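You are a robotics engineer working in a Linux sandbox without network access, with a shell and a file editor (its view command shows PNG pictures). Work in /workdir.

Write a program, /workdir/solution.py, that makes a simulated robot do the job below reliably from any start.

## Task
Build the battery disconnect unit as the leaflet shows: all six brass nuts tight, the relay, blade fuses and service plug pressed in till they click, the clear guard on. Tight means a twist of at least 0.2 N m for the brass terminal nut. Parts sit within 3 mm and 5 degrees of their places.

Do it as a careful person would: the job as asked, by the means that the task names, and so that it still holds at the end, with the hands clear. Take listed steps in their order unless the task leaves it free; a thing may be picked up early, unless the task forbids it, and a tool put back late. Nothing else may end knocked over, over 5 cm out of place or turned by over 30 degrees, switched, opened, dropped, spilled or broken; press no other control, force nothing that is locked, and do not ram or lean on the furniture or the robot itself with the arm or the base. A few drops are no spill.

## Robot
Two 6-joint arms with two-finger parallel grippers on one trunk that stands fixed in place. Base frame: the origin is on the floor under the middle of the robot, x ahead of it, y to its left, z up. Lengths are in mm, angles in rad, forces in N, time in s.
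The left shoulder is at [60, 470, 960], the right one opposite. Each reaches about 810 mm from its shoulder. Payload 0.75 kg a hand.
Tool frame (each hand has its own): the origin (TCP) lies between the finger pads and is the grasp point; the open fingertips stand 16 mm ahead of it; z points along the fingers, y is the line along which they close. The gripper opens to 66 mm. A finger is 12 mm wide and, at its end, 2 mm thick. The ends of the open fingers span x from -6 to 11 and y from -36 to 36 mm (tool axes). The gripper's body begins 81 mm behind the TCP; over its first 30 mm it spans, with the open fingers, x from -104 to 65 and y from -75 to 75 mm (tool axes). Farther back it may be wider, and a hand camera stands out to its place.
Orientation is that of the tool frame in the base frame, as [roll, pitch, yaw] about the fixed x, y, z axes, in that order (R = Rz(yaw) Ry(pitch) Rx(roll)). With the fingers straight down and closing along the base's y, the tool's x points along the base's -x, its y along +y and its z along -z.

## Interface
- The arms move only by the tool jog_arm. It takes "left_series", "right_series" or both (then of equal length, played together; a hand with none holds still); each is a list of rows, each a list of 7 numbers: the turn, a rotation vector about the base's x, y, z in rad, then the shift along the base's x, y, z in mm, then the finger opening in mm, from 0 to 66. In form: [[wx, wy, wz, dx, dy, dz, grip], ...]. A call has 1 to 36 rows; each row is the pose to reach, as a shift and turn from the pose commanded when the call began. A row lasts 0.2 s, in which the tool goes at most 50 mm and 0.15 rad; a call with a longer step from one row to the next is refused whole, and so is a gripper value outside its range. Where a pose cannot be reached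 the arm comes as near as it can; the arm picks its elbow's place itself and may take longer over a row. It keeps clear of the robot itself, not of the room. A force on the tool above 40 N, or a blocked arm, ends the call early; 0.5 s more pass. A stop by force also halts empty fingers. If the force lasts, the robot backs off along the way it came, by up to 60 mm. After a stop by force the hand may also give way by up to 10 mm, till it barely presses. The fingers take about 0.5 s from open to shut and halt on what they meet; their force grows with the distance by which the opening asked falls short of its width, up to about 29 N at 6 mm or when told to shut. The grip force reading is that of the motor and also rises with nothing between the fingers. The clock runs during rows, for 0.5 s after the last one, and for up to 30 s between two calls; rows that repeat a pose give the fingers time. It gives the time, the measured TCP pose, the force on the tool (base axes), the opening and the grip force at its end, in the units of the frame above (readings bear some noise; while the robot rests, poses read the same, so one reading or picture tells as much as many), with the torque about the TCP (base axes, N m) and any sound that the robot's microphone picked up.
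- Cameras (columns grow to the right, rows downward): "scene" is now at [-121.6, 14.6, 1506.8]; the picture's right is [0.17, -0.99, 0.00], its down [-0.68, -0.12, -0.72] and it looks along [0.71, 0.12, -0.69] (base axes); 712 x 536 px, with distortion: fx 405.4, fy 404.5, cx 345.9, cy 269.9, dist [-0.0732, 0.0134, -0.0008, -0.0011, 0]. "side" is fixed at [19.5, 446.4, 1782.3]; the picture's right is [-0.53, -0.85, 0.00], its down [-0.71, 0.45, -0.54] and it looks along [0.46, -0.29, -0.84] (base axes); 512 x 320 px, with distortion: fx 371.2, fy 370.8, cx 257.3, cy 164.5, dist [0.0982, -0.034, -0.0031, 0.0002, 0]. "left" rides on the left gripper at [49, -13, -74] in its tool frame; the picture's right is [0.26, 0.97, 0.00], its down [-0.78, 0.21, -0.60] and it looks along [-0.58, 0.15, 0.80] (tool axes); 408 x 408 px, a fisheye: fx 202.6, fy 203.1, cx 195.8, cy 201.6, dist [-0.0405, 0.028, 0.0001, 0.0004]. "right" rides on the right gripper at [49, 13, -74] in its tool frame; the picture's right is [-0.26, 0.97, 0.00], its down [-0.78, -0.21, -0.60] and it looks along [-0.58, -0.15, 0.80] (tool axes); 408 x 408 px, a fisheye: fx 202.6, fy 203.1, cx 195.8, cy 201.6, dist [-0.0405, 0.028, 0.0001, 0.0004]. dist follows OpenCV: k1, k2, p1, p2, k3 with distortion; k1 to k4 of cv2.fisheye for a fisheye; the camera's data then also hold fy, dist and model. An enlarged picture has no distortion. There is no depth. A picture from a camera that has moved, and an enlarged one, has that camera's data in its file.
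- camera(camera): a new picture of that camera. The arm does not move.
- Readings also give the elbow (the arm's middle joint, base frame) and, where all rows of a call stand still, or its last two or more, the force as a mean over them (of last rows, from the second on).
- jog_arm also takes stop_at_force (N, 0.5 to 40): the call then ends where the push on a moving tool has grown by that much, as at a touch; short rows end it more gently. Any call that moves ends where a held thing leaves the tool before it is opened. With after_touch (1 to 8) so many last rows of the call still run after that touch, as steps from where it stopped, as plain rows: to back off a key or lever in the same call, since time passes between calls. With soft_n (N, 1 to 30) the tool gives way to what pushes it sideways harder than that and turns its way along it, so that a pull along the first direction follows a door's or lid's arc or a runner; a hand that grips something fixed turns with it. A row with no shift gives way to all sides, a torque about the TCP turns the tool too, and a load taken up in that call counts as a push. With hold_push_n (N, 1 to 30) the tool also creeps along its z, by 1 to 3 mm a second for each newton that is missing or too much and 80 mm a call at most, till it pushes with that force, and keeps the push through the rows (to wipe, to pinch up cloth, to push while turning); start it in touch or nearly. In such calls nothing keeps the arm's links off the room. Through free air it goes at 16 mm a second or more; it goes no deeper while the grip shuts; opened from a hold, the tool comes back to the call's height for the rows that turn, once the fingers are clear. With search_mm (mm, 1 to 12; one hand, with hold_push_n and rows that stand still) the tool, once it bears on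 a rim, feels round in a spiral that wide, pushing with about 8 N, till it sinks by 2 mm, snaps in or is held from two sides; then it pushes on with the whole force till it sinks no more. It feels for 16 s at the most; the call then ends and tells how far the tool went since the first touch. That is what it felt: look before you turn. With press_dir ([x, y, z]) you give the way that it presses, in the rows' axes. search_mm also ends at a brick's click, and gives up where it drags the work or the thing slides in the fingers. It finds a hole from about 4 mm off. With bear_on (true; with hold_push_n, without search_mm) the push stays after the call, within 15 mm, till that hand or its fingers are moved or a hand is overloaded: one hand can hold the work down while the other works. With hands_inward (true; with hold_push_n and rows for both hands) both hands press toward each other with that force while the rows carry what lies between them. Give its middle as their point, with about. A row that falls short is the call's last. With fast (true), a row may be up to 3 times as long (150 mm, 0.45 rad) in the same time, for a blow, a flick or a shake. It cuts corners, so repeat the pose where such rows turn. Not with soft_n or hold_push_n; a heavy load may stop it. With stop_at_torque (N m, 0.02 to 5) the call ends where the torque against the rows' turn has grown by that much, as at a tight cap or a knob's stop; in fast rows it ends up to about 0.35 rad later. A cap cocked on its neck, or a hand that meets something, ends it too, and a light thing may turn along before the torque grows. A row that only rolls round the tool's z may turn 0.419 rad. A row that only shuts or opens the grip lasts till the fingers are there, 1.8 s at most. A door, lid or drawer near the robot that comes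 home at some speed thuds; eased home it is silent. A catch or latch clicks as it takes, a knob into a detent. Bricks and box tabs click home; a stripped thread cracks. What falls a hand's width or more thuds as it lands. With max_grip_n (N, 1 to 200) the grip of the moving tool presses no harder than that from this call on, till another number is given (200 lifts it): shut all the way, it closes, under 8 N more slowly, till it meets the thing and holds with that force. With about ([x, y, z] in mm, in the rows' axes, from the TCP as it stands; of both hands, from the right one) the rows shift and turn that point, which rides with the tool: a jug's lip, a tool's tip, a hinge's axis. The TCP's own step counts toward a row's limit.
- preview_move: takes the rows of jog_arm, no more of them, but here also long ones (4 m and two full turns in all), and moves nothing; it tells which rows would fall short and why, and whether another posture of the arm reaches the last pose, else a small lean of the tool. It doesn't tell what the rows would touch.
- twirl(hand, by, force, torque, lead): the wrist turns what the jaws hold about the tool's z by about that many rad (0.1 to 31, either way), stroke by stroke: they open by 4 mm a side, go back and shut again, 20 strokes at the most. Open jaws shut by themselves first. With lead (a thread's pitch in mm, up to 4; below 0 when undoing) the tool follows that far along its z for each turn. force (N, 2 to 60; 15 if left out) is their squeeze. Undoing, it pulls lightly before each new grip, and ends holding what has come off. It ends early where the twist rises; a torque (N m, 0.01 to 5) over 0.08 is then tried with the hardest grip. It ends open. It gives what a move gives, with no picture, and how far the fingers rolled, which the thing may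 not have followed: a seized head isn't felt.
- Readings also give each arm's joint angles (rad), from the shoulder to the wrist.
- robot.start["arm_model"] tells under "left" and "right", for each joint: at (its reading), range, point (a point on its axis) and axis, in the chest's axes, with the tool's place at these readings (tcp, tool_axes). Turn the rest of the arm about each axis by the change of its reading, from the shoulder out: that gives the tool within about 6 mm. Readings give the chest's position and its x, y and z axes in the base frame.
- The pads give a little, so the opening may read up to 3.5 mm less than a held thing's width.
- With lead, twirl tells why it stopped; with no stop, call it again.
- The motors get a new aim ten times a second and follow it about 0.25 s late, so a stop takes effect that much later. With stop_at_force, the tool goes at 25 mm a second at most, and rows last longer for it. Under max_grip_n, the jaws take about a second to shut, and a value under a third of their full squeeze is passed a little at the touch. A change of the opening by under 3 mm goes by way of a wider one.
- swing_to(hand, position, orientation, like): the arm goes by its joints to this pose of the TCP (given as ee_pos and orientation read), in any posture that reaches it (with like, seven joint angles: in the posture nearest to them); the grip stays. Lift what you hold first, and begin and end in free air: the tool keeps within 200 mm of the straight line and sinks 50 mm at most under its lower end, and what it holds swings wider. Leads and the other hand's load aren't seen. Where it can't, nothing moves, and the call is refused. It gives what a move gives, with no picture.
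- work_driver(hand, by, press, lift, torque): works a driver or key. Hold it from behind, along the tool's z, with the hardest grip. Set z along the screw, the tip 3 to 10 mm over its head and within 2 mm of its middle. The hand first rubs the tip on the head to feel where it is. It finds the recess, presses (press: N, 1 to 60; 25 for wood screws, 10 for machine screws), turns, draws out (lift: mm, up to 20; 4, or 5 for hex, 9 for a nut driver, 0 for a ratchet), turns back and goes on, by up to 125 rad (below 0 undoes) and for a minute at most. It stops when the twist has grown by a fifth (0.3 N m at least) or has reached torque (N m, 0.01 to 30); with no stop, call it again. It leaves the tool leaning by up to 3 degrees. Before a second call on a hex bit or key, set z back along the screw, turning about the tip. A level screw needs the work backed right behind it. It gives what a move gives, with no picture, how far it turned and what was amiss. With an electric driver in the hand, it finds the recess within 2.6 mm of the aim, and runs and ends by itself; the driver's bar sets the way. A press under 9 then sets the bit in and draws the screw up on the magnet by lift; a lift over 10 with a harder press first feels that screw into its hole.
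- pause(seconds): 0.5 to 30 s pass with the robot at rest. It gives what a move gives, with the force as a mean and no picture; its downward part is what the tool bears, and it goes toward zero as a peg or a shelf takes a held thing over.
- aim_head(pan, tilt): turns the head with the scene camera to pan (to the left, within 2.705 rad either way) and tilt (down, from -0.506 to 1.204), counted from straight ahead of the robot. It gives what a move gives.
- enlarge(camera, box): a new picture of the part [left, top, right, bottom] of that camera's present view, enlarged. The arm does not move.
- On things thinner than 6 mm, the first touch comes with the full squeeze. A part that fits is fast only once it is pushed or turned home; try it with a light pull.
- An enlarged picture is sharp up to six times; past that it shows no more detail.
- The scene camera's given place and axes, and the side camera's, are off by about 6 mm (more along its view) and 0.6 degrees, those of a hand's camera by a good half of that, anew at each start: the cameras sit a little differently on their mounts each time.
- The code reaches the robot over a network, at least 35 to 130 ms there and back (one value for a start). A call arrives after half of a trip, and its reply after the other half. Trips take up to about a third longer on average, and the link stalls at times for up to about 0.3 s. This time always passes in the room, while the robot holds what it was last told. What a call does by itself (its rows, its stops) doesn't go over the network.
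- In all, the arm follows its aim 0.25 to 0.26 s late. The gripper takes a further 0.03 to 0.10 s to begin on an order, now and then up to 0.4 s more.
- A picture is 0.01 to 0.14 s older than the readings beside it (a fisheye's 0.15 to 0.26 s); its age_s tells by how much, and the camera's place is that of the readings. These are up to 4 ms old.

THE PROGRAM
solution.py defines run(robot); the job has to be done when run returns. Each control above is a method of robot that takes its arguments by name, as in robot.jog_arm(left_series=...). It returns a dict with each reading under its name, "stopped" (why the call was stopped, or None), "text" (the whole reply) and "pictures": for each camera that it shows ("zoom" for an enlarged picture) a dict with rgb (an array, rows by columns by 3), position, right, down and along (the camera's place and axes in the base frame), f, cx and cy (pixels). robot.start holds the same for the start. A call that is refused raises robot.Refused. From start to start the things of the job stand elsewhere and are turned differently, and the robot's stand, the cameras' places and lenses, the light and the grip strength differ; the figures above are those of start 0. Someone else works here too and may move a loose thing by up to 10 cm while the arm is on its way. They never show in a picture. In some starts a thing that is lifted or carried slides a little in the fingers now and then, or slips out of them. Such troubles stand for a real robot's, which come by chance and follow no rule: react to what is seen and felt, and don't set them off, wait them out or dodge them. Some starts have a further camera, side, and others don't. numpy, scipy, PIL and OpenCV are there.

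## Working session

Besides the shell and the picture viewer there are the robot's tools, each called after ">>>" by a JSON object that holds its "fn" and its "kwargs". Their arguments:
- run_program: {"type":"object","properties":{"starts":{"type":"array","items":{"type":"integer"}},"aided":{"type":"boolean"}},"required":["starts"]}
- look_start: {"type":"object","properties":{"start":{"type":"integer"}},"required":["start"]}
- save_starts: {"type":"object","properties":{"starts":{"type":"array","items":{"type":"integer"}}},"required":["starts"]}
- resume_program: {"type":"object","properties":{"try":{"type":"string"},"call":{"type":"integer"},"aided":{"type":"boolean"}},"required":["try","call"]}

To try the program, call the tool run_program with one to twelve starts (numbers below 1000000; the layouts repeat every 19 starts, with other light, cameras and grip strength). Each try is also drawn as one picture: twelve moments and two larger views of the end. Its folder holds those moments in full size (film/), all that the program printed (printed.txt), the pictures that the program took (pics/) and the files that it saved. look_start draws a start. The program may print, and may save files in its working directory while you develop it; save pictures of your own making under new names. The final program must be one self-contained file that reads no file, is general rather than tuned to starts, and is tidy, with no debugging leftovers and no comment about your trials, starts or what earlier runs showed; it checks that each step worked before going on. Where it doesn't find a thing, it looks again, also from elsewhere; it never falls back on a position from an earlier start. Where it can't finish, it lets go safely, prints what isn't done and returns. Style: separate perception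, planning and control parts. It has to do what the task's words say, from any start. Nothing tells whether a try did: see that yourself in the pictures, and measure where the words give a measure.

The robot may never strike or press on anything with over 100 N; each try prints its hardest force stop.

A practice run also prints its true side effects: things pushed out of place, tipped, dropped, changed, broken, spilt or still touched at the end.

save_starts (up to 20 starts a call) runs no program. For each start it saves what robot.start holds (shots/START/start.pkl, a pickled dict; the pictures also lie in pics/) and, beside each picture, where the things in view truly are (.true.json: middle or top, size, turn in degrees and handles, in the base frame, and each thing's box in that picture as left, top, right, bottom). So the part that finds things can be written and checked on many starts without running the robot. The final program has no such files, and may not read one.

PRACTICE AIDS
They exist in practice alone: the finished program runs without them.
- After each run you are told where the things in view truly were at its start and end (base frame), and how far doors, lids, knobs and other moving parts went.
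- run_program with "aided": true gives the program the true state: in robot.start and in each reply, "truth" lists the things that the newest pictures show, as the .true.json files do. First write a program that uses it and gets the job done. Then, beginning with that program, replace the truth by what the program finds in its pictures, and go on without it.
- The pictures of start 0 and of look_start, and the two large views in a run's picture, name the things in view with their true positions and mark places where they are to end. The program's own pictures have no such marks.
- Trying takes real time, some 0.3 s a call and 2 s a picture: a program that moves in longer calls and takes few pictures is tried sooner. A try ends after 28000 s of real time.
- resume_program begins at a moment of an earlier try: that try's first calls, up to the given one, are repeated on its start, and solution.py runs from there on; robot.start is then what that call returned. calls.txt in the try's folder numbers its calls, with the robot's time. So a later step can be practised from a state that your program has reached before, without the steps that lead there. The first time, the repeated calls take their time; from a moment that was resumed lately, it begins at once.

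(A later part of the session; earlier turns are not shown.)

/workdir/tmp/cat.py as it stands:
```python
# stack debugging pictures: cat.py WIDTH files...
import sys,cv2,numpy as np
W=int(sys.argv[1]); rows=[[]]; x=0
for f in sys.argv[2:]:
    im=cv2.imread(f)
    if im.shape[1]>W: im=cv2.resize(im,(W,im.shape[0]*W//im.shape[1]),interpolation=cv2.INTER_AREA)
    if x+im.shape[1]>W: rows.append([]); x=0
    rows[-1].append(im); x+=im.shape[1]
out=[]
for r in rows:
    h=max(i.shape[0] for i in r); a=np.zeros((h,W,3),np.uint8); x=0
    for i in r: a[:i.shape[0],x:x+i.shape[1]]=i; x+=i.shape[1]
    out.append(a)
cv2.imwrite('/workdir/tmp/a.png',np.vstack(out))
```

```bash
cd /workdir; cat src/f_world.py src/h_sight.py
```

```text
from e_search import *  # build: drop

# ----------------------------------------------------------------------------
# Perception: what stands where on the bench
# ----------------------------------------------------------------------------
# The bench's frame lies midway between the two mats: x to the right, y to the back.

USUAL_BENCH_Z = 740.0
TRAY_X = (-305.0, 305.0)
BENCH_X, BENCH_Y = (-610.0, 600.0), (-214.0, 350.0)
LEAFLET = Shape([box((-212, 212), (y, y + 9), (1.73 * (y - 168), 1.73 * (y - 159)), "white", edges=False) for y in range(168, 330, 8)])
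TUB = Shape([box((595, 900), (60, 400), (0, 130), "white", edges=False)])
DECK = Shape([box((0, 208), (-780, 780), (0, 892), "clear", edges=False)])      # the robot's own, in the base frame, with the berth that the arms give it


def stitched(tiles, wide):
    """One picture out of enlarged parts of the picture wide, each brought to its brightness."""
    f = float(np.median([t["f"] for t in tiles]))
    corners = np.array([(np.array([(0, 0), t["rgb"].shape[1::-1]]) - (t["cx"], t["cy"])) * f / t["f"] for t in tiles])
    low, size = corners[:, 0].min(0), (corners[:, 1].max(0) - corners[:, 0].min(0)).astype(int)
    rgb, whole = np.zeros((size[1], size[0], 3), np.uint16), Picture(wide)
    for tile in tiles:
        part = Picture(tile)
        grid = np.stack(np.meshgrid(*(np.linspace(10, n - 10, 30) for n in part.size)), -1)
        there = whole.project(part.pose[:3, 3] + 1000 * part.rays(grid)).reshape(grid.shape)
        gain = np.median((whole.sample(there) + 1) / (part.sample(grid, 4) + 1), (0, 1))
        scale = f / tile["f"]
        warp = np.c_[np.eye(2) * scale, -low - 0.5 - part.centre * scale]
        cv2.warpAffine(np.maximum(part.rgb * gain, 1).astype(np.uint16), warp, tuple(size), dst=rgb,
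                       flags=cv2.INTER_CUBIC, borderMode=cv2.BORDER_TRANSPARENT)
    return dict(tiles[0], rgb=rgb, f=f, fy=f * tiles[0].get("fy", tiles[0]["f"]) / tiles[0]["f"], cx=-low[0], cy=-low[1])


class World:
    """The bench and the things on it."""

    def __init__(self):
        self.bench_z = USUAL_BENCH_Z
        self.head = self.bench = self.chassis = None
        self.trays, self.furniture, self.things, self.ghosts = [], [], [], []

    def bodies(self, without=()):
        return [b for b in [self.chassis, *self.trays, *self.things] if b is not None and b not in without]

    def move_chassis(self, pose):
        for thing in self.things:
            if thing.place:
                thing.pose = pose @ inverse(self.chassis.pose) @ thing.pose
        self.chassis.pose = pose

    def of_kind(self, kind):
        return [thing for thing in self.things if thing.kind is kind]

    def ground(self, points):
        """The height of the bench, a mat or the chassis' plate under each point."""
        z = np.full(points.shape[:-1], self.bench_z)
        for body, height in [(tray, MAT) for tray in self.trays] + [(self.chassis, FLOOR)] * (self.chassis is not None):
            local = apply(inverse(body.pose), points)[..., :2]
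            z[(np.abs(local) < body.shape.bounds[1, :2]).all(-1)] = self.bench_z + height
        return z

    def over_chassis(self, thing, margin=0.0):
        return (np.abs(apply(inverse(self.chassis.pose), thing.middle())[:2]) < CHASSIS.shape.bounds[1, :2] + margin).all()

    def on_bench(self, points, margin=0.0):
        x, y = np.moveaxis(apply(inverse(self.bench), points)[..., :2], -1, 0)
        return (x > BENCH_X[0] + margin) & (x < BENCH_X[1] - margin) & (y > BENCH_Y[0] + margin) & (y < BENCH_Y[1] - margin)

    def lowered(self, shape, T, ray):
        """The pose slid along ray till the shape rests on the ground."""
        points = apply(T, shape.points)
        return shift(*ray * (points[:, 2] - self.ground(points)).min() / max(-ray[2], 0.2)) @ T

    def lay_out(self, picture):
        """Finds the chassis and the mats in the head's picture, and corrects the camera's pose so that they lie level."""
        self.head, colouring = picture.frame, Colouring(picture, self.bench_z)
        x, y, _ = np.moveaxis(colouring.level(self.bench_z, 4), -1, 0)
        logs = colouring.logs[::4, ::4][(x > 380) & (x < 650) & (np.abs(y) < 560) & colouring.valid[::4, ::4]]
        light = logs.mean(1)
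        colouring.balance(np.median(logs[(light > np.percentile(light, 78)) & (light < np.percentile(light, 92))], 0))
        self.bench = self._find_mats(colouring)
        self.trays = [Thing(kind, self.bench @ shift(x)) for kind, x in zip(TRAYS, TRAY_X)]
        found = self.candidates(colouring, CHASSIS)
        if not found:
            return None
        self.chassis = found[0][1].expect((3, 3, 25), (1.0 * DEG, 1.0 * DEG, 2 * DEG))
        Fit([(picture, self.chassis)], [self.chassis], [self.chassis], 1500).run((4, 2, 1), search=True)
        seen = self.chassis.pose
        level = make_pose(rot_z(yaw_of(seen)), seen[:3, 3])
        picture.frame.pose = level @ inverse(seen) @ picture.frame.pose
        self.chassis.pose, self.bench_z = level, level[2, 3]
        self.bench = self._find_mats(colouring)
        for tray, x in zip(self.trays, TRAY_X):
            tray.pose = self.bench @ shift(x)
            Fit([(picture, tray)], [tray.expect((5, 5, 0.5), (1e-3, 1e-3, 1.5 * DEG))], self.bodies(), 800).run((6, 3, 2), search=True)
        bodies = [body.expect((2, 2, 0.02), (1e-5, 1e-5, DEG), make_pose(rot_z(yaw_of(body.pose)), [*body.pose[:2, 3], self.bench_z]))
                  for body in self.bodies()]
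        Fit([(picture, body) for body in bodies], [picture.frame.expect(2, 0.2 * DEG)] + bodies, bodies, 2000).run((2, 1))
        left, right = (tray.pose[:3, 3] for tray in self.trays)
        self.bench = make_pose(rot_z(math.atan2(*(right - left)[1::-1])), (left + right) / 2)
        self.furniture = [Body(LEAFLET, self.bench), Body(TUB, self.bench), Body(DECK, np.eye(4))]
        return self.chassis

    def _find_mats(self, colouring):
        """The bench's frame: where two dark rectangles lie in light surroundings."""
        cell, best = 4.0, (-np.inf, None)
        u, v = np.meshgrid(np.arange(-470, 471, cell), np.arange(-190, 191, cell))
        beyond = np.maximum(np.abs(np.abs(u) - TRAY_X[1]) - 140, np.abs(v) - 165)
        kernel = (((beyond < 0) & (beyond > -20)) * 1.0 - ((beyond > 0) & (beyond < 20))).astype(np.float32)
        dark = np.clip(-colouring.light / 0.4, 0, 1) * 2 - 1
        dark = (dark * colouring.valid * (colouring.saturation < 0.12)).astype(np.float32)
        x, y = np.meshgrid(np.arange(-720, 721, cell), np.arange(-400, 401, cell))
        for yaw in np.arange(-110, -69, 2) * DEG:
            T = make_pose(rot_z(yaw), (530, 0, self.bench_z))
            cells = colouring.picture.project(apply(T, np.stack([x, y, np.full_like(x, MAT)], -1))) / colouring.stride
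            match = cv2.matchTemplate(cv2.remap(dark, cells.astype(np.float32), None, cv2.INTER_LINEAR), kernel, cv2.TM_CCORR)
            row, column = np.unravel_index(match.argmax(), match.shape)
            if match.max() > best[0]:
                best = match.max(), T @ shift(x[row, column] - u[0, 0], y[row, column] - v[0, 0])
        return best[1]

    def coloured(self, picture, others):
        """The picture's colouring, balanced where the bench or a mat should show, with what others account for set aside."""
        colouring = Colouring(picture, self.bench_z)
        some = np.s_[::5, ::5]
        ground, logs = colouring.level(self.bench_z, 5).reshape(-1, 3), colouring.logs[some].reshape(-1, 3)
        eye = picture.pose[:3, 3]
        _, material, index = cast_rays(self.bodies() + self.furniture + others, eye, unit(ground - eye))
        mat = material == MATERIAL["mat"]
        plain = (mat | (index < 0) & self.on_bench(ground, 10)) & colouring.valid[some].ravel()
        logs = (logs + 0.5 * mat[:, None])[plain] if plain.sum() > 20 else logs
        colouring.balance(np.median(logs, 0) + np.percentile(logs.mean(1), 60) - np.median(logs.mean(1)))
        for body in others:
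            colouring.claim(body)
        return colouring

    def candidates(self, colouring, kind, others=(), near=None):
        """Likely things of a kind in the picture, as (merit, thing), the best first. near: (point, distance) to which the search keeps."""
        lifted = colouring.level(near[0][2] if near else self.bench_z + MAT + kind.plain.middle[2], 4)
        x, y = np.moveaxis(apply(inverse(self.bench), lifted)[..., :2], -1, 0)
        allowed = self.on_bench(lifted, -15) & ((np.abs(x) > 214) | (y < 165))
        if near:
            allowed &= np.linalg.norm(lifted - near[0], axis=-1) < near[1] + kind.plain.radius / 2
        allowed = cv2.resize(allowed.astype(np.uint8), colouring.valid.shape[::-1], interpolation=cv2.INTER_NEAREST) > 0
        found = []
        for seed in colouring.seeds(kind, allowed, 3 if near else 2 * kind.count + 8):
            for floor_z in self.floors(colouring.picture, kind, seed)[:None if near else 1]:
                search = Search(colouring, kind, seed, floor_z)
                poses = search.run(1 + kind.level, UPRIGHT)
                poses += [] if kind.level else search.run(2, ON_FACE + ON_SIDE) + search.run(3, UPRIGHT + ON_FACE + ON_SIDE + [rot_x(math.pi)], True)
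                guesses = [T for T, mean in poses if mean > 0.15 or kind is CHASSIS]
                if guesses:
                    found.append(self.best_of(kind, guesses, [colouring.picture], list(others), search))
        return sorted(found, key=lambda f: -f[0])

    def floors(self, picture, kind, pixel):
        """The heights at which a thing seen at a pixel may rest: on the ground, or on what stands on the chassis."""
        if kind is CHASSIS:
            return [self.bench_z]
        under = lambda z: self.ground(picture.on_level(pixel, z + 15))[0]
        return [under(self.bench_z)] + [z for z in self.bench_z + np.arange(FLOOR + 15, 80, 15) if under(z) > self.bench_z + MAT]

    def search_at(self, colouring, kind, pixel):
        return Search(colouring, kind, pixel, self.floors(colouring.picture, kind, pixel)[0])

    def best_of(self, kind, guesses, pictures, others, search=None):
        """Fits each guess, the best one's look-alikes, and the nearest poses of rest. Gives the merit of the best, and it as a thing."""
        judge = functools.partial(self._judge, kind, pictures, others, search)
        tried = [judge(T) for T in guesses]
        _, merit, best = max(tried, key=lambda t: t[0])
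        if (merit > 0.08 or self._by_hand(pictures, best.pose)) and not kind.level:
            tried += [judge(T) for T in kind.look_alikes(best.pose)]
            for _, _, thing in sorted(tried, key=lambda t: -t[0])[:2]:
                R = thing.pose[:3, :3]
                axis = R[:, np.abs(R[2]).argmax()]
                if abs(axis[2]) > math.cos(28 * DEG):
                    tried.append(judge(turned_about(thing.pose, rotation_between(axis * np.sign(axis[2]), UP), thing.middle()), True))
        return max(tried, key=lambda t: t[0])[1:]

    @staticmethod
    def _by_hand(pictures, T):
        return norm(pictures[-1].pose[:3, 3] - T[:3, 3]) < 450

    def _judge(self, kind, pictures, others, search, start, resting=False):
        """Fits a guess to the pictures' edges. Gives its rank among other guesses, its merit, and the thing."""
        thing, fit, by_hand = Thing(kind, start), None, self._by_hand(pictures, start)
        grounded = kind is not CHASSIS and (resting or not by_hand)
        tilt, yaw = (2 * DEG, 3 * DEG) if kind.level else (1.5 * DEG if resting else 10 * DEG, 10 * DEG)
        for searching, steps in ((True, (1.8, 0.9) if kind.level or by_hand else (0.9,)), (False, (0.6, 0.25) if by_hand else (0.9, 0.3))):
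            ray = unit(thing.middle() - (pictures[-1] if grounded else self.head).pose[:3, 3])
            if grounded:
                thing.pose = self.lowered(kind.shape, thing.pose, ray)
            thing.expect((4, 4, 0.5 if grounded and by_hand else 4), (tilt, tilt, yaw), make_pose(start[:3, :3], thing.pose[:3, 3]) if resting else None)
            thing.weight[:3, :3] -= np.outer(ray, ray) * (1 / 4 ** 2 - 1 / 10 ** 2) * (not grounded)
            fit = Fit([(picture, thing) for picture in pictures], [thing], others + [thing], 250).run(steps, searching, thing.middle())
        if grounded and not by_hand:
            thing.pose = self.lowered(kind.shape, thing.pose, ray)
        quality = np.mean([share for share, count in (fit.quality(picture=picture) for picture in pictures) if count > 10] or [0])
        mean, area = search.mean_evidence(thing.pose) if search else (0.6, 1)
        merit = quality * min(1, quality / 0.35) ** 2 * max(mean, 0) * self._plausible(thing)
        odds = (1.15 if resting else 1) * (1 if self._stays(thing, others) else 0.6)
        if by_hand:
            odds *= fit.quality(picture=pictures[-1])[1] ** 0.7     # the more edges it accounts for, the better
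        elif thing.pose[2, 2] < -0.6 and kind is not MAIN_FUSE:
            odds *= 0.55
        thing.debug = quality, mean, fit  # build: drop
        return quality * merit * area ** 0.5 * odds, merit, thing

    def _stays(self, thing, others):
        """Whether a thing would stay as it lies: on a broad side, or against something."""
        up = np.abs(thing.pose[2, :3])
        if up[0] < 0.2 if thing.kind is MAIN_FUSE else (up[0] if thing.kind in BLADE_FUSES else up.max()) > 0.975:
            return True
        points = apply(thing.pose, thing.shape.skin(4.0))
        points = points[points[:, 2] > self.ground(points) + 4]
        return any(body.shape.gap(apply(inverse(body.pose), points), 3).min(initial=3) < 2.5 for body in others)

    def _plausible(self, thing):
        """Near 1 round the kit; less toward the back of the bench, and for a thing that would stick in the leaflet."""
        x, y, _ = apply(inverse(self.bench), thing.corners()).T
        sunk = max(0, (y - LEAFLET.bounds[0, 1] - 8)[np.abs(x) < 205].max(initial=0)) * (thing.kind is not GUARD)
        return math.exp(-0.5 * (max(0, y.mean() - 230) / 70) ** 2 - 0.5 * (sunk / 8) ** 2)

    def shows(self, picture, thing, others):
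        """Whether the picture shows a thing where it is believed to be."""
        seen = Thing(thing.kind, thing.pose).expect(1.5, 2 * DEG)
        quality = Fit([(picture, seen)], [seen], others + [seen], 250).run((1.2, 0.6, 0.3), at=seen.middle()).quality()[0]
        print("   shows", thing.kind.name, "%.2f" % quality) if quality < 0.45 else None  # build: drop
        return quality > 0.25

    def evidence(self, colouring, thing):
        pixel = colouring.picture.project(apply(thing.pose, thing.kind.plain.middle))
        return self.search_at(colouring, thing.kind, pixel).mean_evidence(thing.pose)[0]

    def forget(self, thing):
        """Drops a thing that is not where it was believed to be. Its like at that spot is trusted less from now on."""
        self.things.remove(thing)
        self.ghosts.append(thing)

    def find(self, picture, kinds, others=(), near=None):
        """Seeks the things of these kinds that are missing, and adds those that it finds."""
        known = self.bodies() + list(others)
        colouring, found = self.coloured(picture, known), []
        for least in (0.3, 0.2, 0.12):
            for kind in (kind for kind in kinds if len(self.of_kind(kind)) < kind.count):
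                for merit, thing in self.candidates(colouring, kind, known, near):
                    merit *= 0.55 ** sum(ghost.kind is kind and norm(ghost.middle() - thing.middle()) < 10 for ghost in self.ghosts)
                    found += [(merit, max(0.1, self.evidence(colouring, thing)), thing)] if merit > 0.12 else []
            for merit, evidence, thing in sorted(found, key=lambda c: -c[0] * c[2].shape.radius ** 0.5):
                if len(self.of_kind(thing.kind)) < thing.kind.count and merit * self.evidence(colouring, thing) / evidence > least:
                    self.things.append(thing)
                    known.append(thing)
                    colouring.claim(thing)
                    thing.round = least  # build: drop
from f_world import *  # build: drop
from g_control import *  # build: drop

# ----------------------------------------------------------------------------
# Perception: taking pictures and measuring in them
# ----------------------------------------------------------------------------

HEAD_AIM = dict(pan=0.0, tilt=0.85)
SURVEYED = np.array(list(itertools.product((235, 880), (-690, 690), (740, 800))), float)


class Eyes:
    """The head's camera, which stays as it is aimed, and the cameras of the hands."""

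    def __init__(self, link, world, arms):
        self.link, self.world, self.arms = link, world, arms
        self.head = None

    def robot(self):
        return [body for arm in self.arms for body in arm.bodies()]

    def scene(self):
        return self.world.bodies() + self.world.furniture + self.robot()

    def survey(self):
        """One sharp picture of the whole bench."""
        if self.head is None:
            self.link.call("aim_head", **HEAD_AIM)
        wide = self.link.shot("scene")
        self.head = self.head or Frame(Picture.stated_pose(wide))
        picture = Picture(wide, self.head)
        pixels = np.clip(picture.project(SURVEYED), 0, picture.size)
        tile = np.round(picture.size / 5.5)
        starts = [np.linspace(a, b - t, int((b - a - t) / (t - 12)) + 2) for a, b, t in zip(pixels.min(0), pixels.max(0), tile)]
        tiles = [self.link.shot("scene", (u, v, u + tile[0], v + tile[1])) for v in starts[1] for u in starts[0]]
        return Picture(stitched(tiles, wide), self.head)

    def _close_up(self, camera, frame, points, margin):
        lens = Picture(self.link.lenses[camera], frame)
        pixels = np.clip(lens.project((points[:, None] + margin * np.vstack([np.eye(3), -np.eye(3)])).reshape(-1, 3)), 0, lens.size)
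        size = lens.size * np.clip((np.ptp(pixels, axis=0) / lens.size).max(), 1 / 6, 1)
        if size[0] > 0.55 * lens.size[0]:
            return Picture(self.link.shot(camera), frame)
        low = np.clip((pixels.min(0) + pixels.max(0) - size) / 2, 0, lens.size - size)
        return Picture(self.link.shot(camera, np.r_[low, low + size]), frame)

    def from_head(self, points, margin=10.0):
        return self._close_up("scene", self.head, points, margin)

    def from_hand(self, arm, points=None, margin=5.0, frame=None):
        """The hand's picture of these points, or its whole picture."""
        frame = frame or Frame(arm.eye())
        return Picture(self.link.shot(arm.side), frame) if points is None else self._close_up(arm.side, frame, points, margin)

    def take_bearings(self, arm):
        """Finds where the hand's camera is from the chassis and the mats, and corrects the arm's model. Tells whether it could."""
        q, frame = arm.joints(), Frame(arm.eye())
        doubt = arm.model.doubt(q)
        frame.belief, frame.weight = frame.pose.copy(), np.linalg.inv(2 * doubt)
        wide, marks = self.from_hand(arm, frame=frame), [self.world.chassis] + self.world.trays
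        pairs, scene = [(wide, body) for body in marks], self.scene()
        if np.trace(doubt[3:, 3:]) > DEG ** 2:
            for step in (3, 2):
                Fit(pairs, [frame], scene, 400).run((step,), search=True)
        Fit(pairs, [frame], scene, 600).run((2, 1))
        close = self.from_hand(arm, apply(self.world.chassis.pose, [(-60, -75, 30), (60, -75, 30), (0, 36, 60)]), frame=frame)
        frame.expect(3, DEG)
        fit = Fit(pairs + [(close, self.world.chassis)], [frame], scene, 900).run((1, 1))
        quality, count = fit.quality(self.world.chassis)
        self.last = fit, quality, count  # build: drop
        if quality > 0.3 and count > 100:
            arm.model.learn(q, frame.pose, frame.covariance)
            return True
        return False

    def share_seen(self, frame, body, points=None):
        """The share of a body, or of some points, that nothing else hides from a camera."""
        points = apply(body.pose, body.shape.skin(body.shape.radius / 4)) if points is None else points
        sight = points - frame.pose[:3, 3]
        far = cast_rays([other for other in self.scene() if other is not body], frame.pose[:3, 3], unit(sight))[0]
        return float(np.mean(far > np.linalg.norm(sight, axis=1) - 3))

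    def inspect(self, thing, arm):
        """Measures anew where a loose thing lies, from a hand and from the head. Tells whether it is still about there."""
        others, kind = [body for body in self.scene() if body is not thing], thing.kind
        pictures, search = [], None
        if self.share_seen(self.head, thing) > 0.5:
            pictures.append(self.from_head(thing.corners(), 15))
            plain = apply(thing.pose, kind.plain.skin(kind.plain.radius / 6))
            if self.share_seen(self.head, thing, plain) > 0.6 and not self.world.over_chassis(thing):
                search = self.world.search_at(self.world.coloured(pictures[0], others), kind, pictures[0].project(plain.mean(0)))
        near = self.from_hand(arm, thing.corners(), 10)
        sought = self.world.candidates(self.world.coloured(near, others), kind, others, (thing.middle(), 22))
        merit, seen = self.world.best_of(kind, [thing.pose] + [found.pose for _, found in sought[:1]], pictures + [near], others, search)
        self.note(seen.debug[2], f"inspect {kind.name} {merit:.2f}")  # build: drop
        if merit < (0.1 if search else 0.18):
            return False
        alike = [seen.pose, seen.pose @ QUARTER_TURN] if kind is RELAY and seen.pose[2, 2] > 0.7 else [seen.pose]
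        thing.pose = kind.nearest(min(alike, key=lambda T: kind.off(T, thing.pose)[1]), thing.pose)
        return True

    def _with_head(self, thing, points, pictures):
        """Adds the head's picture of these points if enough of the thing shows. Gives the frames that are then free."""
        if self.share_seen(self.head, thing) < 0.25:
            return []
        pictures.append(self.from_head(points, 15))
        pictures[-1].frame = Frame(self.head.pose).expect(0.7, 0.01 * DEG)
        return [pictures[-1].frame]

    def _refit(self, thing, arm, guesses, spread, turn, axes=np.eye(3)):
        """Fits a thing near each of the guessed poses, give or take spread and turn, or more if need be. Keeps the best, and tells how well it fits."""
        corners = np.vstack([apply(T, thing.shape.hull) for T in guesses])
        pictures, fits = [self.from_hand(arm, corners, 8)], []
        frames = self._with_head(thing, corners, pictures)
        for leeway in (0, 1, 3):
            for guess in guesses if leeway < 3 or max(fits)[1] < 0.36 else ():
                for frame in frames:
                    frame.pose = frame.belief.copy()
                thing.pose = guess
                for searching, steps in ((leeway > 0, (0.5 + 0.5 * leeway, 0.5)), (False, (0.4, 0.2))):
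                    thing.expect(np.multiply(spread, leeway if searching else 1), turn * (leeway if searching else 1), axes=axes)
                    fit = Fit([(picture, thing) for picture in pictures], [thing] + frames, self.scene(), 400).run(steps, searching, thing.middle())
                strain, quality = difference(thing.pose, guess), fit.quality()[0]
                fits.append((quality - min(0.15, 0.01 * strain @ thing.weight @ strain), quality, len(fits), thing.pose))
                thing.debug = fit if max(fits) is fits[-1] else thing.debug  # build: drop
        _, quality, _, thing.pose = max(fits)
        self.note(thing.debug, f"refit {thing.kind.name} {max(fits)[2]}")  # build: drop
        return quality

    def see_held(self, arm, others=()):
        """Measures how the thing lies in the hand: about as believed, or in one of the other grasps. Tells whether it is there."""
        thing, tool = arm.held.thing, arm.pose()
        quality = self._refit(thing, arm, [tool @ grasp for grasp in (arm.held.grasp, *others)], (2, 1, 2), np.array([2, 4, 2]) * DEG, tool[:3, :3])
        print("   held q %.2f" % quality, difference(inverse(tool) @ thing.pose, arm.held.grasp) * [1, 1, 1, 57, 57, 57])  # build: drop
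        arm.held = arm.held._replace(grasp=inverse(tool) @ thing.pose)
        return quality > 0.25

    def see_left(self, arm, thing):
        """Measures where a thing lies that the hand has just let go of. Tells whether it is about where it was left."""
        before = thing.pose  # build: drop
        quality = self._refit(thing, arm, [thing.pose], 2.0, 3 * DEG)
        print("   left q %.2f" % quality, difference(thing.pose, before) * [1, 1, 1, 57, 57, 57])  # build: drop
        return quality > 0.25

    def see_seat(self, arm, sights):
        """Measures the held thing and the chassis together, round these points. Gives the chassis' pose as the arm's model sees it."""
        thing, tool, frame = arm.held.thing, arm.pose(), Frame(arm.eye())
        pictures = [self.from_hand(arm, point[None], 22, frame) for point in sights if self.share_seen(frame, thing, point + 12 * np.vstack([np.eye(3), -np.eye(3)])) > 0.3]
        pictures.append(self.from_hand(arm, frame=frame))
        chassis = Thing(CHASSIS, self.world.chassis.pose).expect(1.0, 0.2 * DEG)
        thing.expect((0.7, 0.4, 0.7), np.array([0.7, 1.5, 0.7]) * DEG, axes=tool[:3, :3])
        free = [thing, chassis] + self._with_head(thing, sights, pictures)
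        scene = [chassis if body is self.world.chassis else body for body in self.scene()]
        fit = Fit(list(itertools.product(pictures, (thing, chassis))), free, scene, 400)
        fit.run((0.5, 0.25, 0.2), at=thing.middle())
        self.note(fit, f"seat {thing.kind.name}")  # build: drop
        arm.held = arm.held._replace(grasp=inverse(tool) @ thing.pose)
        return chassis.pose

    def see_chassis(self, spread=2.0):
        """Measures anew, from the head, where the chassis stands."""
        chassis = Thing(CHASSIS, self.world.chassis.pose)
        picture = self.from_head(chassis.corners(), 3 * spread)
        scene = [chassis if body is self.world.chassis else body for body in self.scene()]
        for searching, size in ((True, spread), (False, 1.0)):
            chassis.expect((size, size, 0.02), (1e-5, 1e-5, 0.5 * size * DEG))
            fit = Fit([(picture, chassis)], [chassis], scene, 1200).run((max(1, size / 2), 0.6), searching, chassis.middle())
        self.note(fit, "chassis")  # build: drop
        print("   chassis q %.2f" % fit.quality()[0], (difference(chassis.pose, self.world.chassis.pose) * [1, 1, 1, 57, 57, 57])[[0, 1, 5]])  # build: drop
        if fit.quality()[0] > 0.25:
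            self.world.move_chassis(chassis.pose)
        return fit.quality()[0] > 0.25

    def take_stock(self):
        """Surveys the bench: forgets the loose things that are gone from their spots, and seeks all that are missing."""
        picture, held = self.survey(), [arm.held.thing for arm in self.arms if arm.held]
        for thing in [thing for thing in self.world.things if not thing.place and thing not in held]:
            others = [body for body in self.scene() if body is not thing]
            if self.share_seen(self.head, thing) > 0.5 and not self.world.shows(picture, thing, others):
                print("   gone:", thing.kind.name)  # build: drop
                self.world.forget(thing)
        self.world.find(picture, PARTS, self.robot())
        __import__("rig").keep_scene(picture, self)  # build: drop

    def note(self, fit, text):  # build: drop
        import rig  # build: drop
        rig.show(fit, text)  # build: drop
```

```bash
cd /workdir; ls runs/043_start35 | head -80; ./py tmp/cat.py 1400 runs/043_start35/f011_stock.jpg runs/043_start35/f032_stock.jpg; head -c 5000 runs/043_start35/printed.txt
```

```text
calls.txt
ck_0080_cal.pkl
ck_0260_chassis.pkl
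ck_0283_back_contactor.pkl
ck_0307_front_contactor.pkl
ck_0332_main_fuse.pkl
ck_0360_current_sensor.pkl
ck_0383_back_left_nut.pkl
ck_0443_back_left_nut_tight.pkl
ck_0463_back_middle_nut.pkl
ck_0579_back_middle_nut_tight.pkl
ck_0601_back_right_nut.pkl
ck_0697_back_right_nut_tight.pkl
ck_0719_front_left_nut.pkl
ck_0779_front_left_nut_tight.pkl
ck_0802_front_middle_nut.pkl
ck_0863_front_middle_nut_tight.pkl
ck_0883_front_right_nut.pkl
ck_0943_front_right_nut_tight.pkl
ck_0968_barrier_plate.pkl
ck_0992_relay.pkl
ck_1017_resistor.pkl
ck_1063_yellow_blade_fuse.pkl
f001_inspect.jpg
f002_refit.jpg
f003_refit.jpg
f004_refit.jpg
f005_inspect.jpg
f006_refit.jpg
f007_refit.jpg
f008_refit.jpg
f009_inspect.jpg
f010_chassis.jpg
f011_stock.jpg
f012_inspect.jpg
f013_refit.jpg
f014_refit.jpg
f015_refit.jpg
f016_inspect.jpg
f017_refit.jpg
f018_refit.jpg
f019_refit.jpg
f020_inspect.jpg
f021_refit.jpg
f022_refit.jpg
f023_refit.jpg
f024_inspect.jpg
f025_refit.jpg
f026_refit.jpg
f027_refit.jpg
f028_inspect.jpg
f029_refit.jpg
f030_refit.jpg
f031_refit.jpg
f032_stock.jpg
f033_chassis.jpg
f034_chassis.jpg
f035_inspect.jpg
f036_refit.jpg
f037_refit.jpg
f038_seat.jpg
f039_refit.jpg
f040_chassis.jpg
f041_inspect.jpg
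f042_refit.jpg
f043_refit.jpg
f044_seat.jpg
f045_refit.jpg
f046_chassis.jpg
f047_inspect.jpg
f048_refit.jpg
f049_refit.jpg
f050_seat.jpg
f051_refit.jpg
f052_chassis.jpg
f053_inspect.jpg
f054_inspect.jpg
f055_refit.jpg
f056_refit.jpg
f057_seat.jpg
[51 80s c29 f0] calibrated 9 [0.82 1.05 0.58 0.13 0.48 0.6  0.12 0.3  0.42]
[79 130s c33 f0] calibrated 9 [0.82 0.27 0.34 0.69 0.33 0.26 0.26 0.25 0.61]
[80 136s c33 f0] == chassis
[83 142s c35 f1] take nut left off 0.8 0.6 tilt 1 up 0.0
   at grasp [ 0.73 -0.21  0.44 -0.09  0.09 -0.16] width 25.0 26.8 33.0
   held q 0.55 [-0.66  0.16  0.35  0.28 -0.72 -1.11]
   held q 0.63 [ 0.25 -0.05 -0.08  0.7   1.3  -0.06]
   left q 0.62 [-0.53  0.44  0.9   0.57  0.48  0.29]
[99 159s c38 f5] take nut left off 0.5 3.2 tilt 1 up 0.0
   at grasp [-0.38  0.87 -0.8   0.19 -0.   -0.23] width 23.9 26.8 32.8
   held q 0.59 [ 0.29  0.06  0.01  0.63 -1.25 -5.43]
   held q 0.63 [-0.07  0.12  0.16  0.01  0.44 -1.5 ]
   left q 0.61 [-0.21  0.11  0.5   0.19  0.59  0.1 ]
Trouble: the blue blade fuse is not where it was.
[115 186s c40 f9] trouble
   chassis q 0.59 [ 0.04 -0.07 -0.  ]
[141 203s c45 f12] take blue blade fuse left off 0.8 1.9 tilt 4 up 0.0
   at grasp [ 0.48 -0.45  0.51  0.04 -0.17 -0.04] width 28.2 28.7 33.4
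   held q 0.44 [-0.99  0.19  1.65  0.11  0.05  0.47]
   held q 0.53 [ 0.12  0.27 -0.67 -0.25 -1.04 -0.7 ]
   left q 0.59 [ 0.01 -0.11 -0.98  3.12 -0.04  0.26]
[158 230s c49 f16] take main fuse right off 0.9 0.4 tilt 15 up 0.0
   at grasp [-0.16  0.39  0.4   0.04 -0.26  0.05] width 24.9 25.8 32.9
   held q 0.55 [ 0.13 -0.04 -0.33  0.05 -0.24  0.1 ]
   held q 0.50 [-0.17 -0.16  0.34  1.63 -0.02  0.56]
   left q 0.60 [ 1.31 -0.76 -0.87  0.03  0.71  0.14]
[175 258s c52 f20] take main fuse left off 0.9 1.5 tilt 8 up 0.0
   at grasp [ 0.39 -0.48  0.49 -0.13  0.    0.09] width 25.0 25.8 32.9
   held q 0.56 [-0.42  0.3   0.55  0.2  -0.06  0.08]
   held q 0.51 [-0.16  0.05  0.11  1.7  -0.1   0.14]
   left q 0.58 [-0.08 -0.04  0.15  0.96 -0.41  0.12]
[193 290s c58 f24] take resistor right off 0.3 0.3 tilt 8 up 0.0
   at grasp [-0.24 -0.13  0.15  0.13 -0.    0.05] width 14.9 15.8 32.9
   held q 0.50 [ 0.33 -0.21 -1.92 -0.47  0.1  -0.67]
   held q 0.58 [-0.12  0.26 -0.84  0.58 -0.82 -0.2 ]
   left q 0.55 [ 0.42 -0.11 -1.5   0.09  0.13 -0.24]
[209 317s c60 f28] take resistor left off 1.0 1.6 tilt 8 up 0.0
   at grasp [ 0.57 -0.45  1.04  0.15  0.21 -0.03] width 15.2 15.8 32.7
   held q 0.62 [-0.67  0.46 -0.64 -0.03 -0.34 -0.15]
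   held q 0.60 [-0.04  0.08 -0.21 -0.63  0.22 -0.3 ]
   left q 0.58 [ 0.01 -0.29 -0.32 -0.07 -0.07 -0.33]
[245 353s c67 f32] tow grip 23.4 1.518327207057814
[249 365s c67 f32] tow grip 23.8 1.3921663016087211
   ! 250 jog_arm thud None
[251 375s c67 f32] towed [-120.65    1.41    0.  ] [-119.63    3.56    0.23] [array([21.8, -6.8, -5.1]), array([15.9, 12.3, -8.8])]
   chassis q 0.58 [ 0.3  -0.17 -1.25]
[260 397s c67 f33] == back contactor
   chassis q 0.57 [ 0.01 -0.01  0.  ]
[261 397s c68 f34] plan 8.6 (True, 'right')
[263 402s c69 f35] take contactor right off 0.7 0.5 tilt 53 up 0.0
   at grasp [-0.31 -0.14 -1.57  0.28  0.39 -0.19] width 41.7 41.4 33.2
   held q 0.47 [-0.57 -0.23  1.13  0.38 -0.54  0.76]
   held q 0.57 [ 1.4  -0.7  -1.05  0.51  1.   -1.17]
   aim [-0.01  0.09 -0.06  0.17 -0.01 -0.17] [ 0.07  0.14 -0.  ]
   enter 0 15.2 [-0.09  0.91  7.85  0.1  -0.2  -0.05] [-18.1 -13.3   3.3]
   press 2 [ 0.61  0.37 -0.58  0.04  0.03 -0.12] [1.7 0.9 5.2] []
   left q 0.54 [-0.04 -0.98  0.8  -0.14  0.36  0.33]
[283 428s c70 f39] seated back contactor True [1.57 1.09 0.63] lean 0.2 []
[283 428s c70 f39] == front contactor
   chassis q 0.56 [-0.02  0.02  0.01]
[284 428s c71 f40] plan 0.8 (True, 'right')
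[287 433s c72 f41] take contactor right off 1.7 0.7 tilt 22 up 0.0
   at grasp [0.73 0.33 0.14 0.13 0.04 0.22] width 41.6 41.4 32.8
   held q 0.55 [-0.26 -0.01 -0.04 -0.25 -0.1  -0.05]
   held q 0.60 [ 0.58  1.03 -0.32 -1.24  0.56 -0.26]
   aim [-0.09 -0.1  -0.44  0.59 -0.61  0.05] [ 0.21  0.05 -0.26]
   enter 0 15.2 [ 0.71  0.39  8.11 -0.16 -0.16 -0.2 ] [0.7 1.8 1.7]
   press 2 [-0.55  1.11  0.06 -0.13  0.2  -0.29] [1.3 0.5 6.6] []
   left q 0.58 [ 0.52  0.59 -1.08 -0.09 -0.49  0.03]
[307 457s c74 f45] seated front contactor True [-0.43  1.38  0.15] lean 0.3 []
[307 457s c74 f45] == main fuse
   chassis q 0.57 [0.03 0.01 0.01]
[308 457s c74 f46] plan 0.1 (True, 'left')
[312 466s c75 f47] take main fuse left off 1.3 0.4 tilt 8 up 0.0
   at grasp [ 0.67  0.51  0.06  0.12 -0.01  0.02] width 25.1 25.8 33.1
   held q 0.52 [ 0.91  0.41 -1.51 -1.44 -0.1   0.04]
   held q 0.59 [ 0.06 -0.28 -0.13 -0.61 -0.11 -0.11]
   aim [-0.37  0.19 -0.1   0.2   0.03 -0.1 ] [-0.24  0.21  0.03]
   enter 0 12.2 [ 0.12 -0.02  6.89  0.3   0.09 -0.53] [ 2.9 -2.3  5. ]
   press 2 [ 0.95  0.31 -0.23  0.16 -0.11  0.07] [-1.5  2.9  7.3] []
   left q 0.64 [ 0.94 -0.34  0.58 -0.21 -0.2   0.06]
[332 489s c76 f51] seated main fuse True [0.77 1.04 0.76] lean 0.3 []
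[332 489s c76 f51] == current sensor
   chassis q 0.55 [-0.02 -0.   -0.01]
[333 489s c77 f52] plan 4.1 (True, 'right')
[337 498s c78 f53] take current sensor right off 12.8 0.9 tilt 45 up 0.0
[337 498s c78 f53] plan 4.1 (True, 'right')
[340 500s c78 f54] take current sensor right off
```

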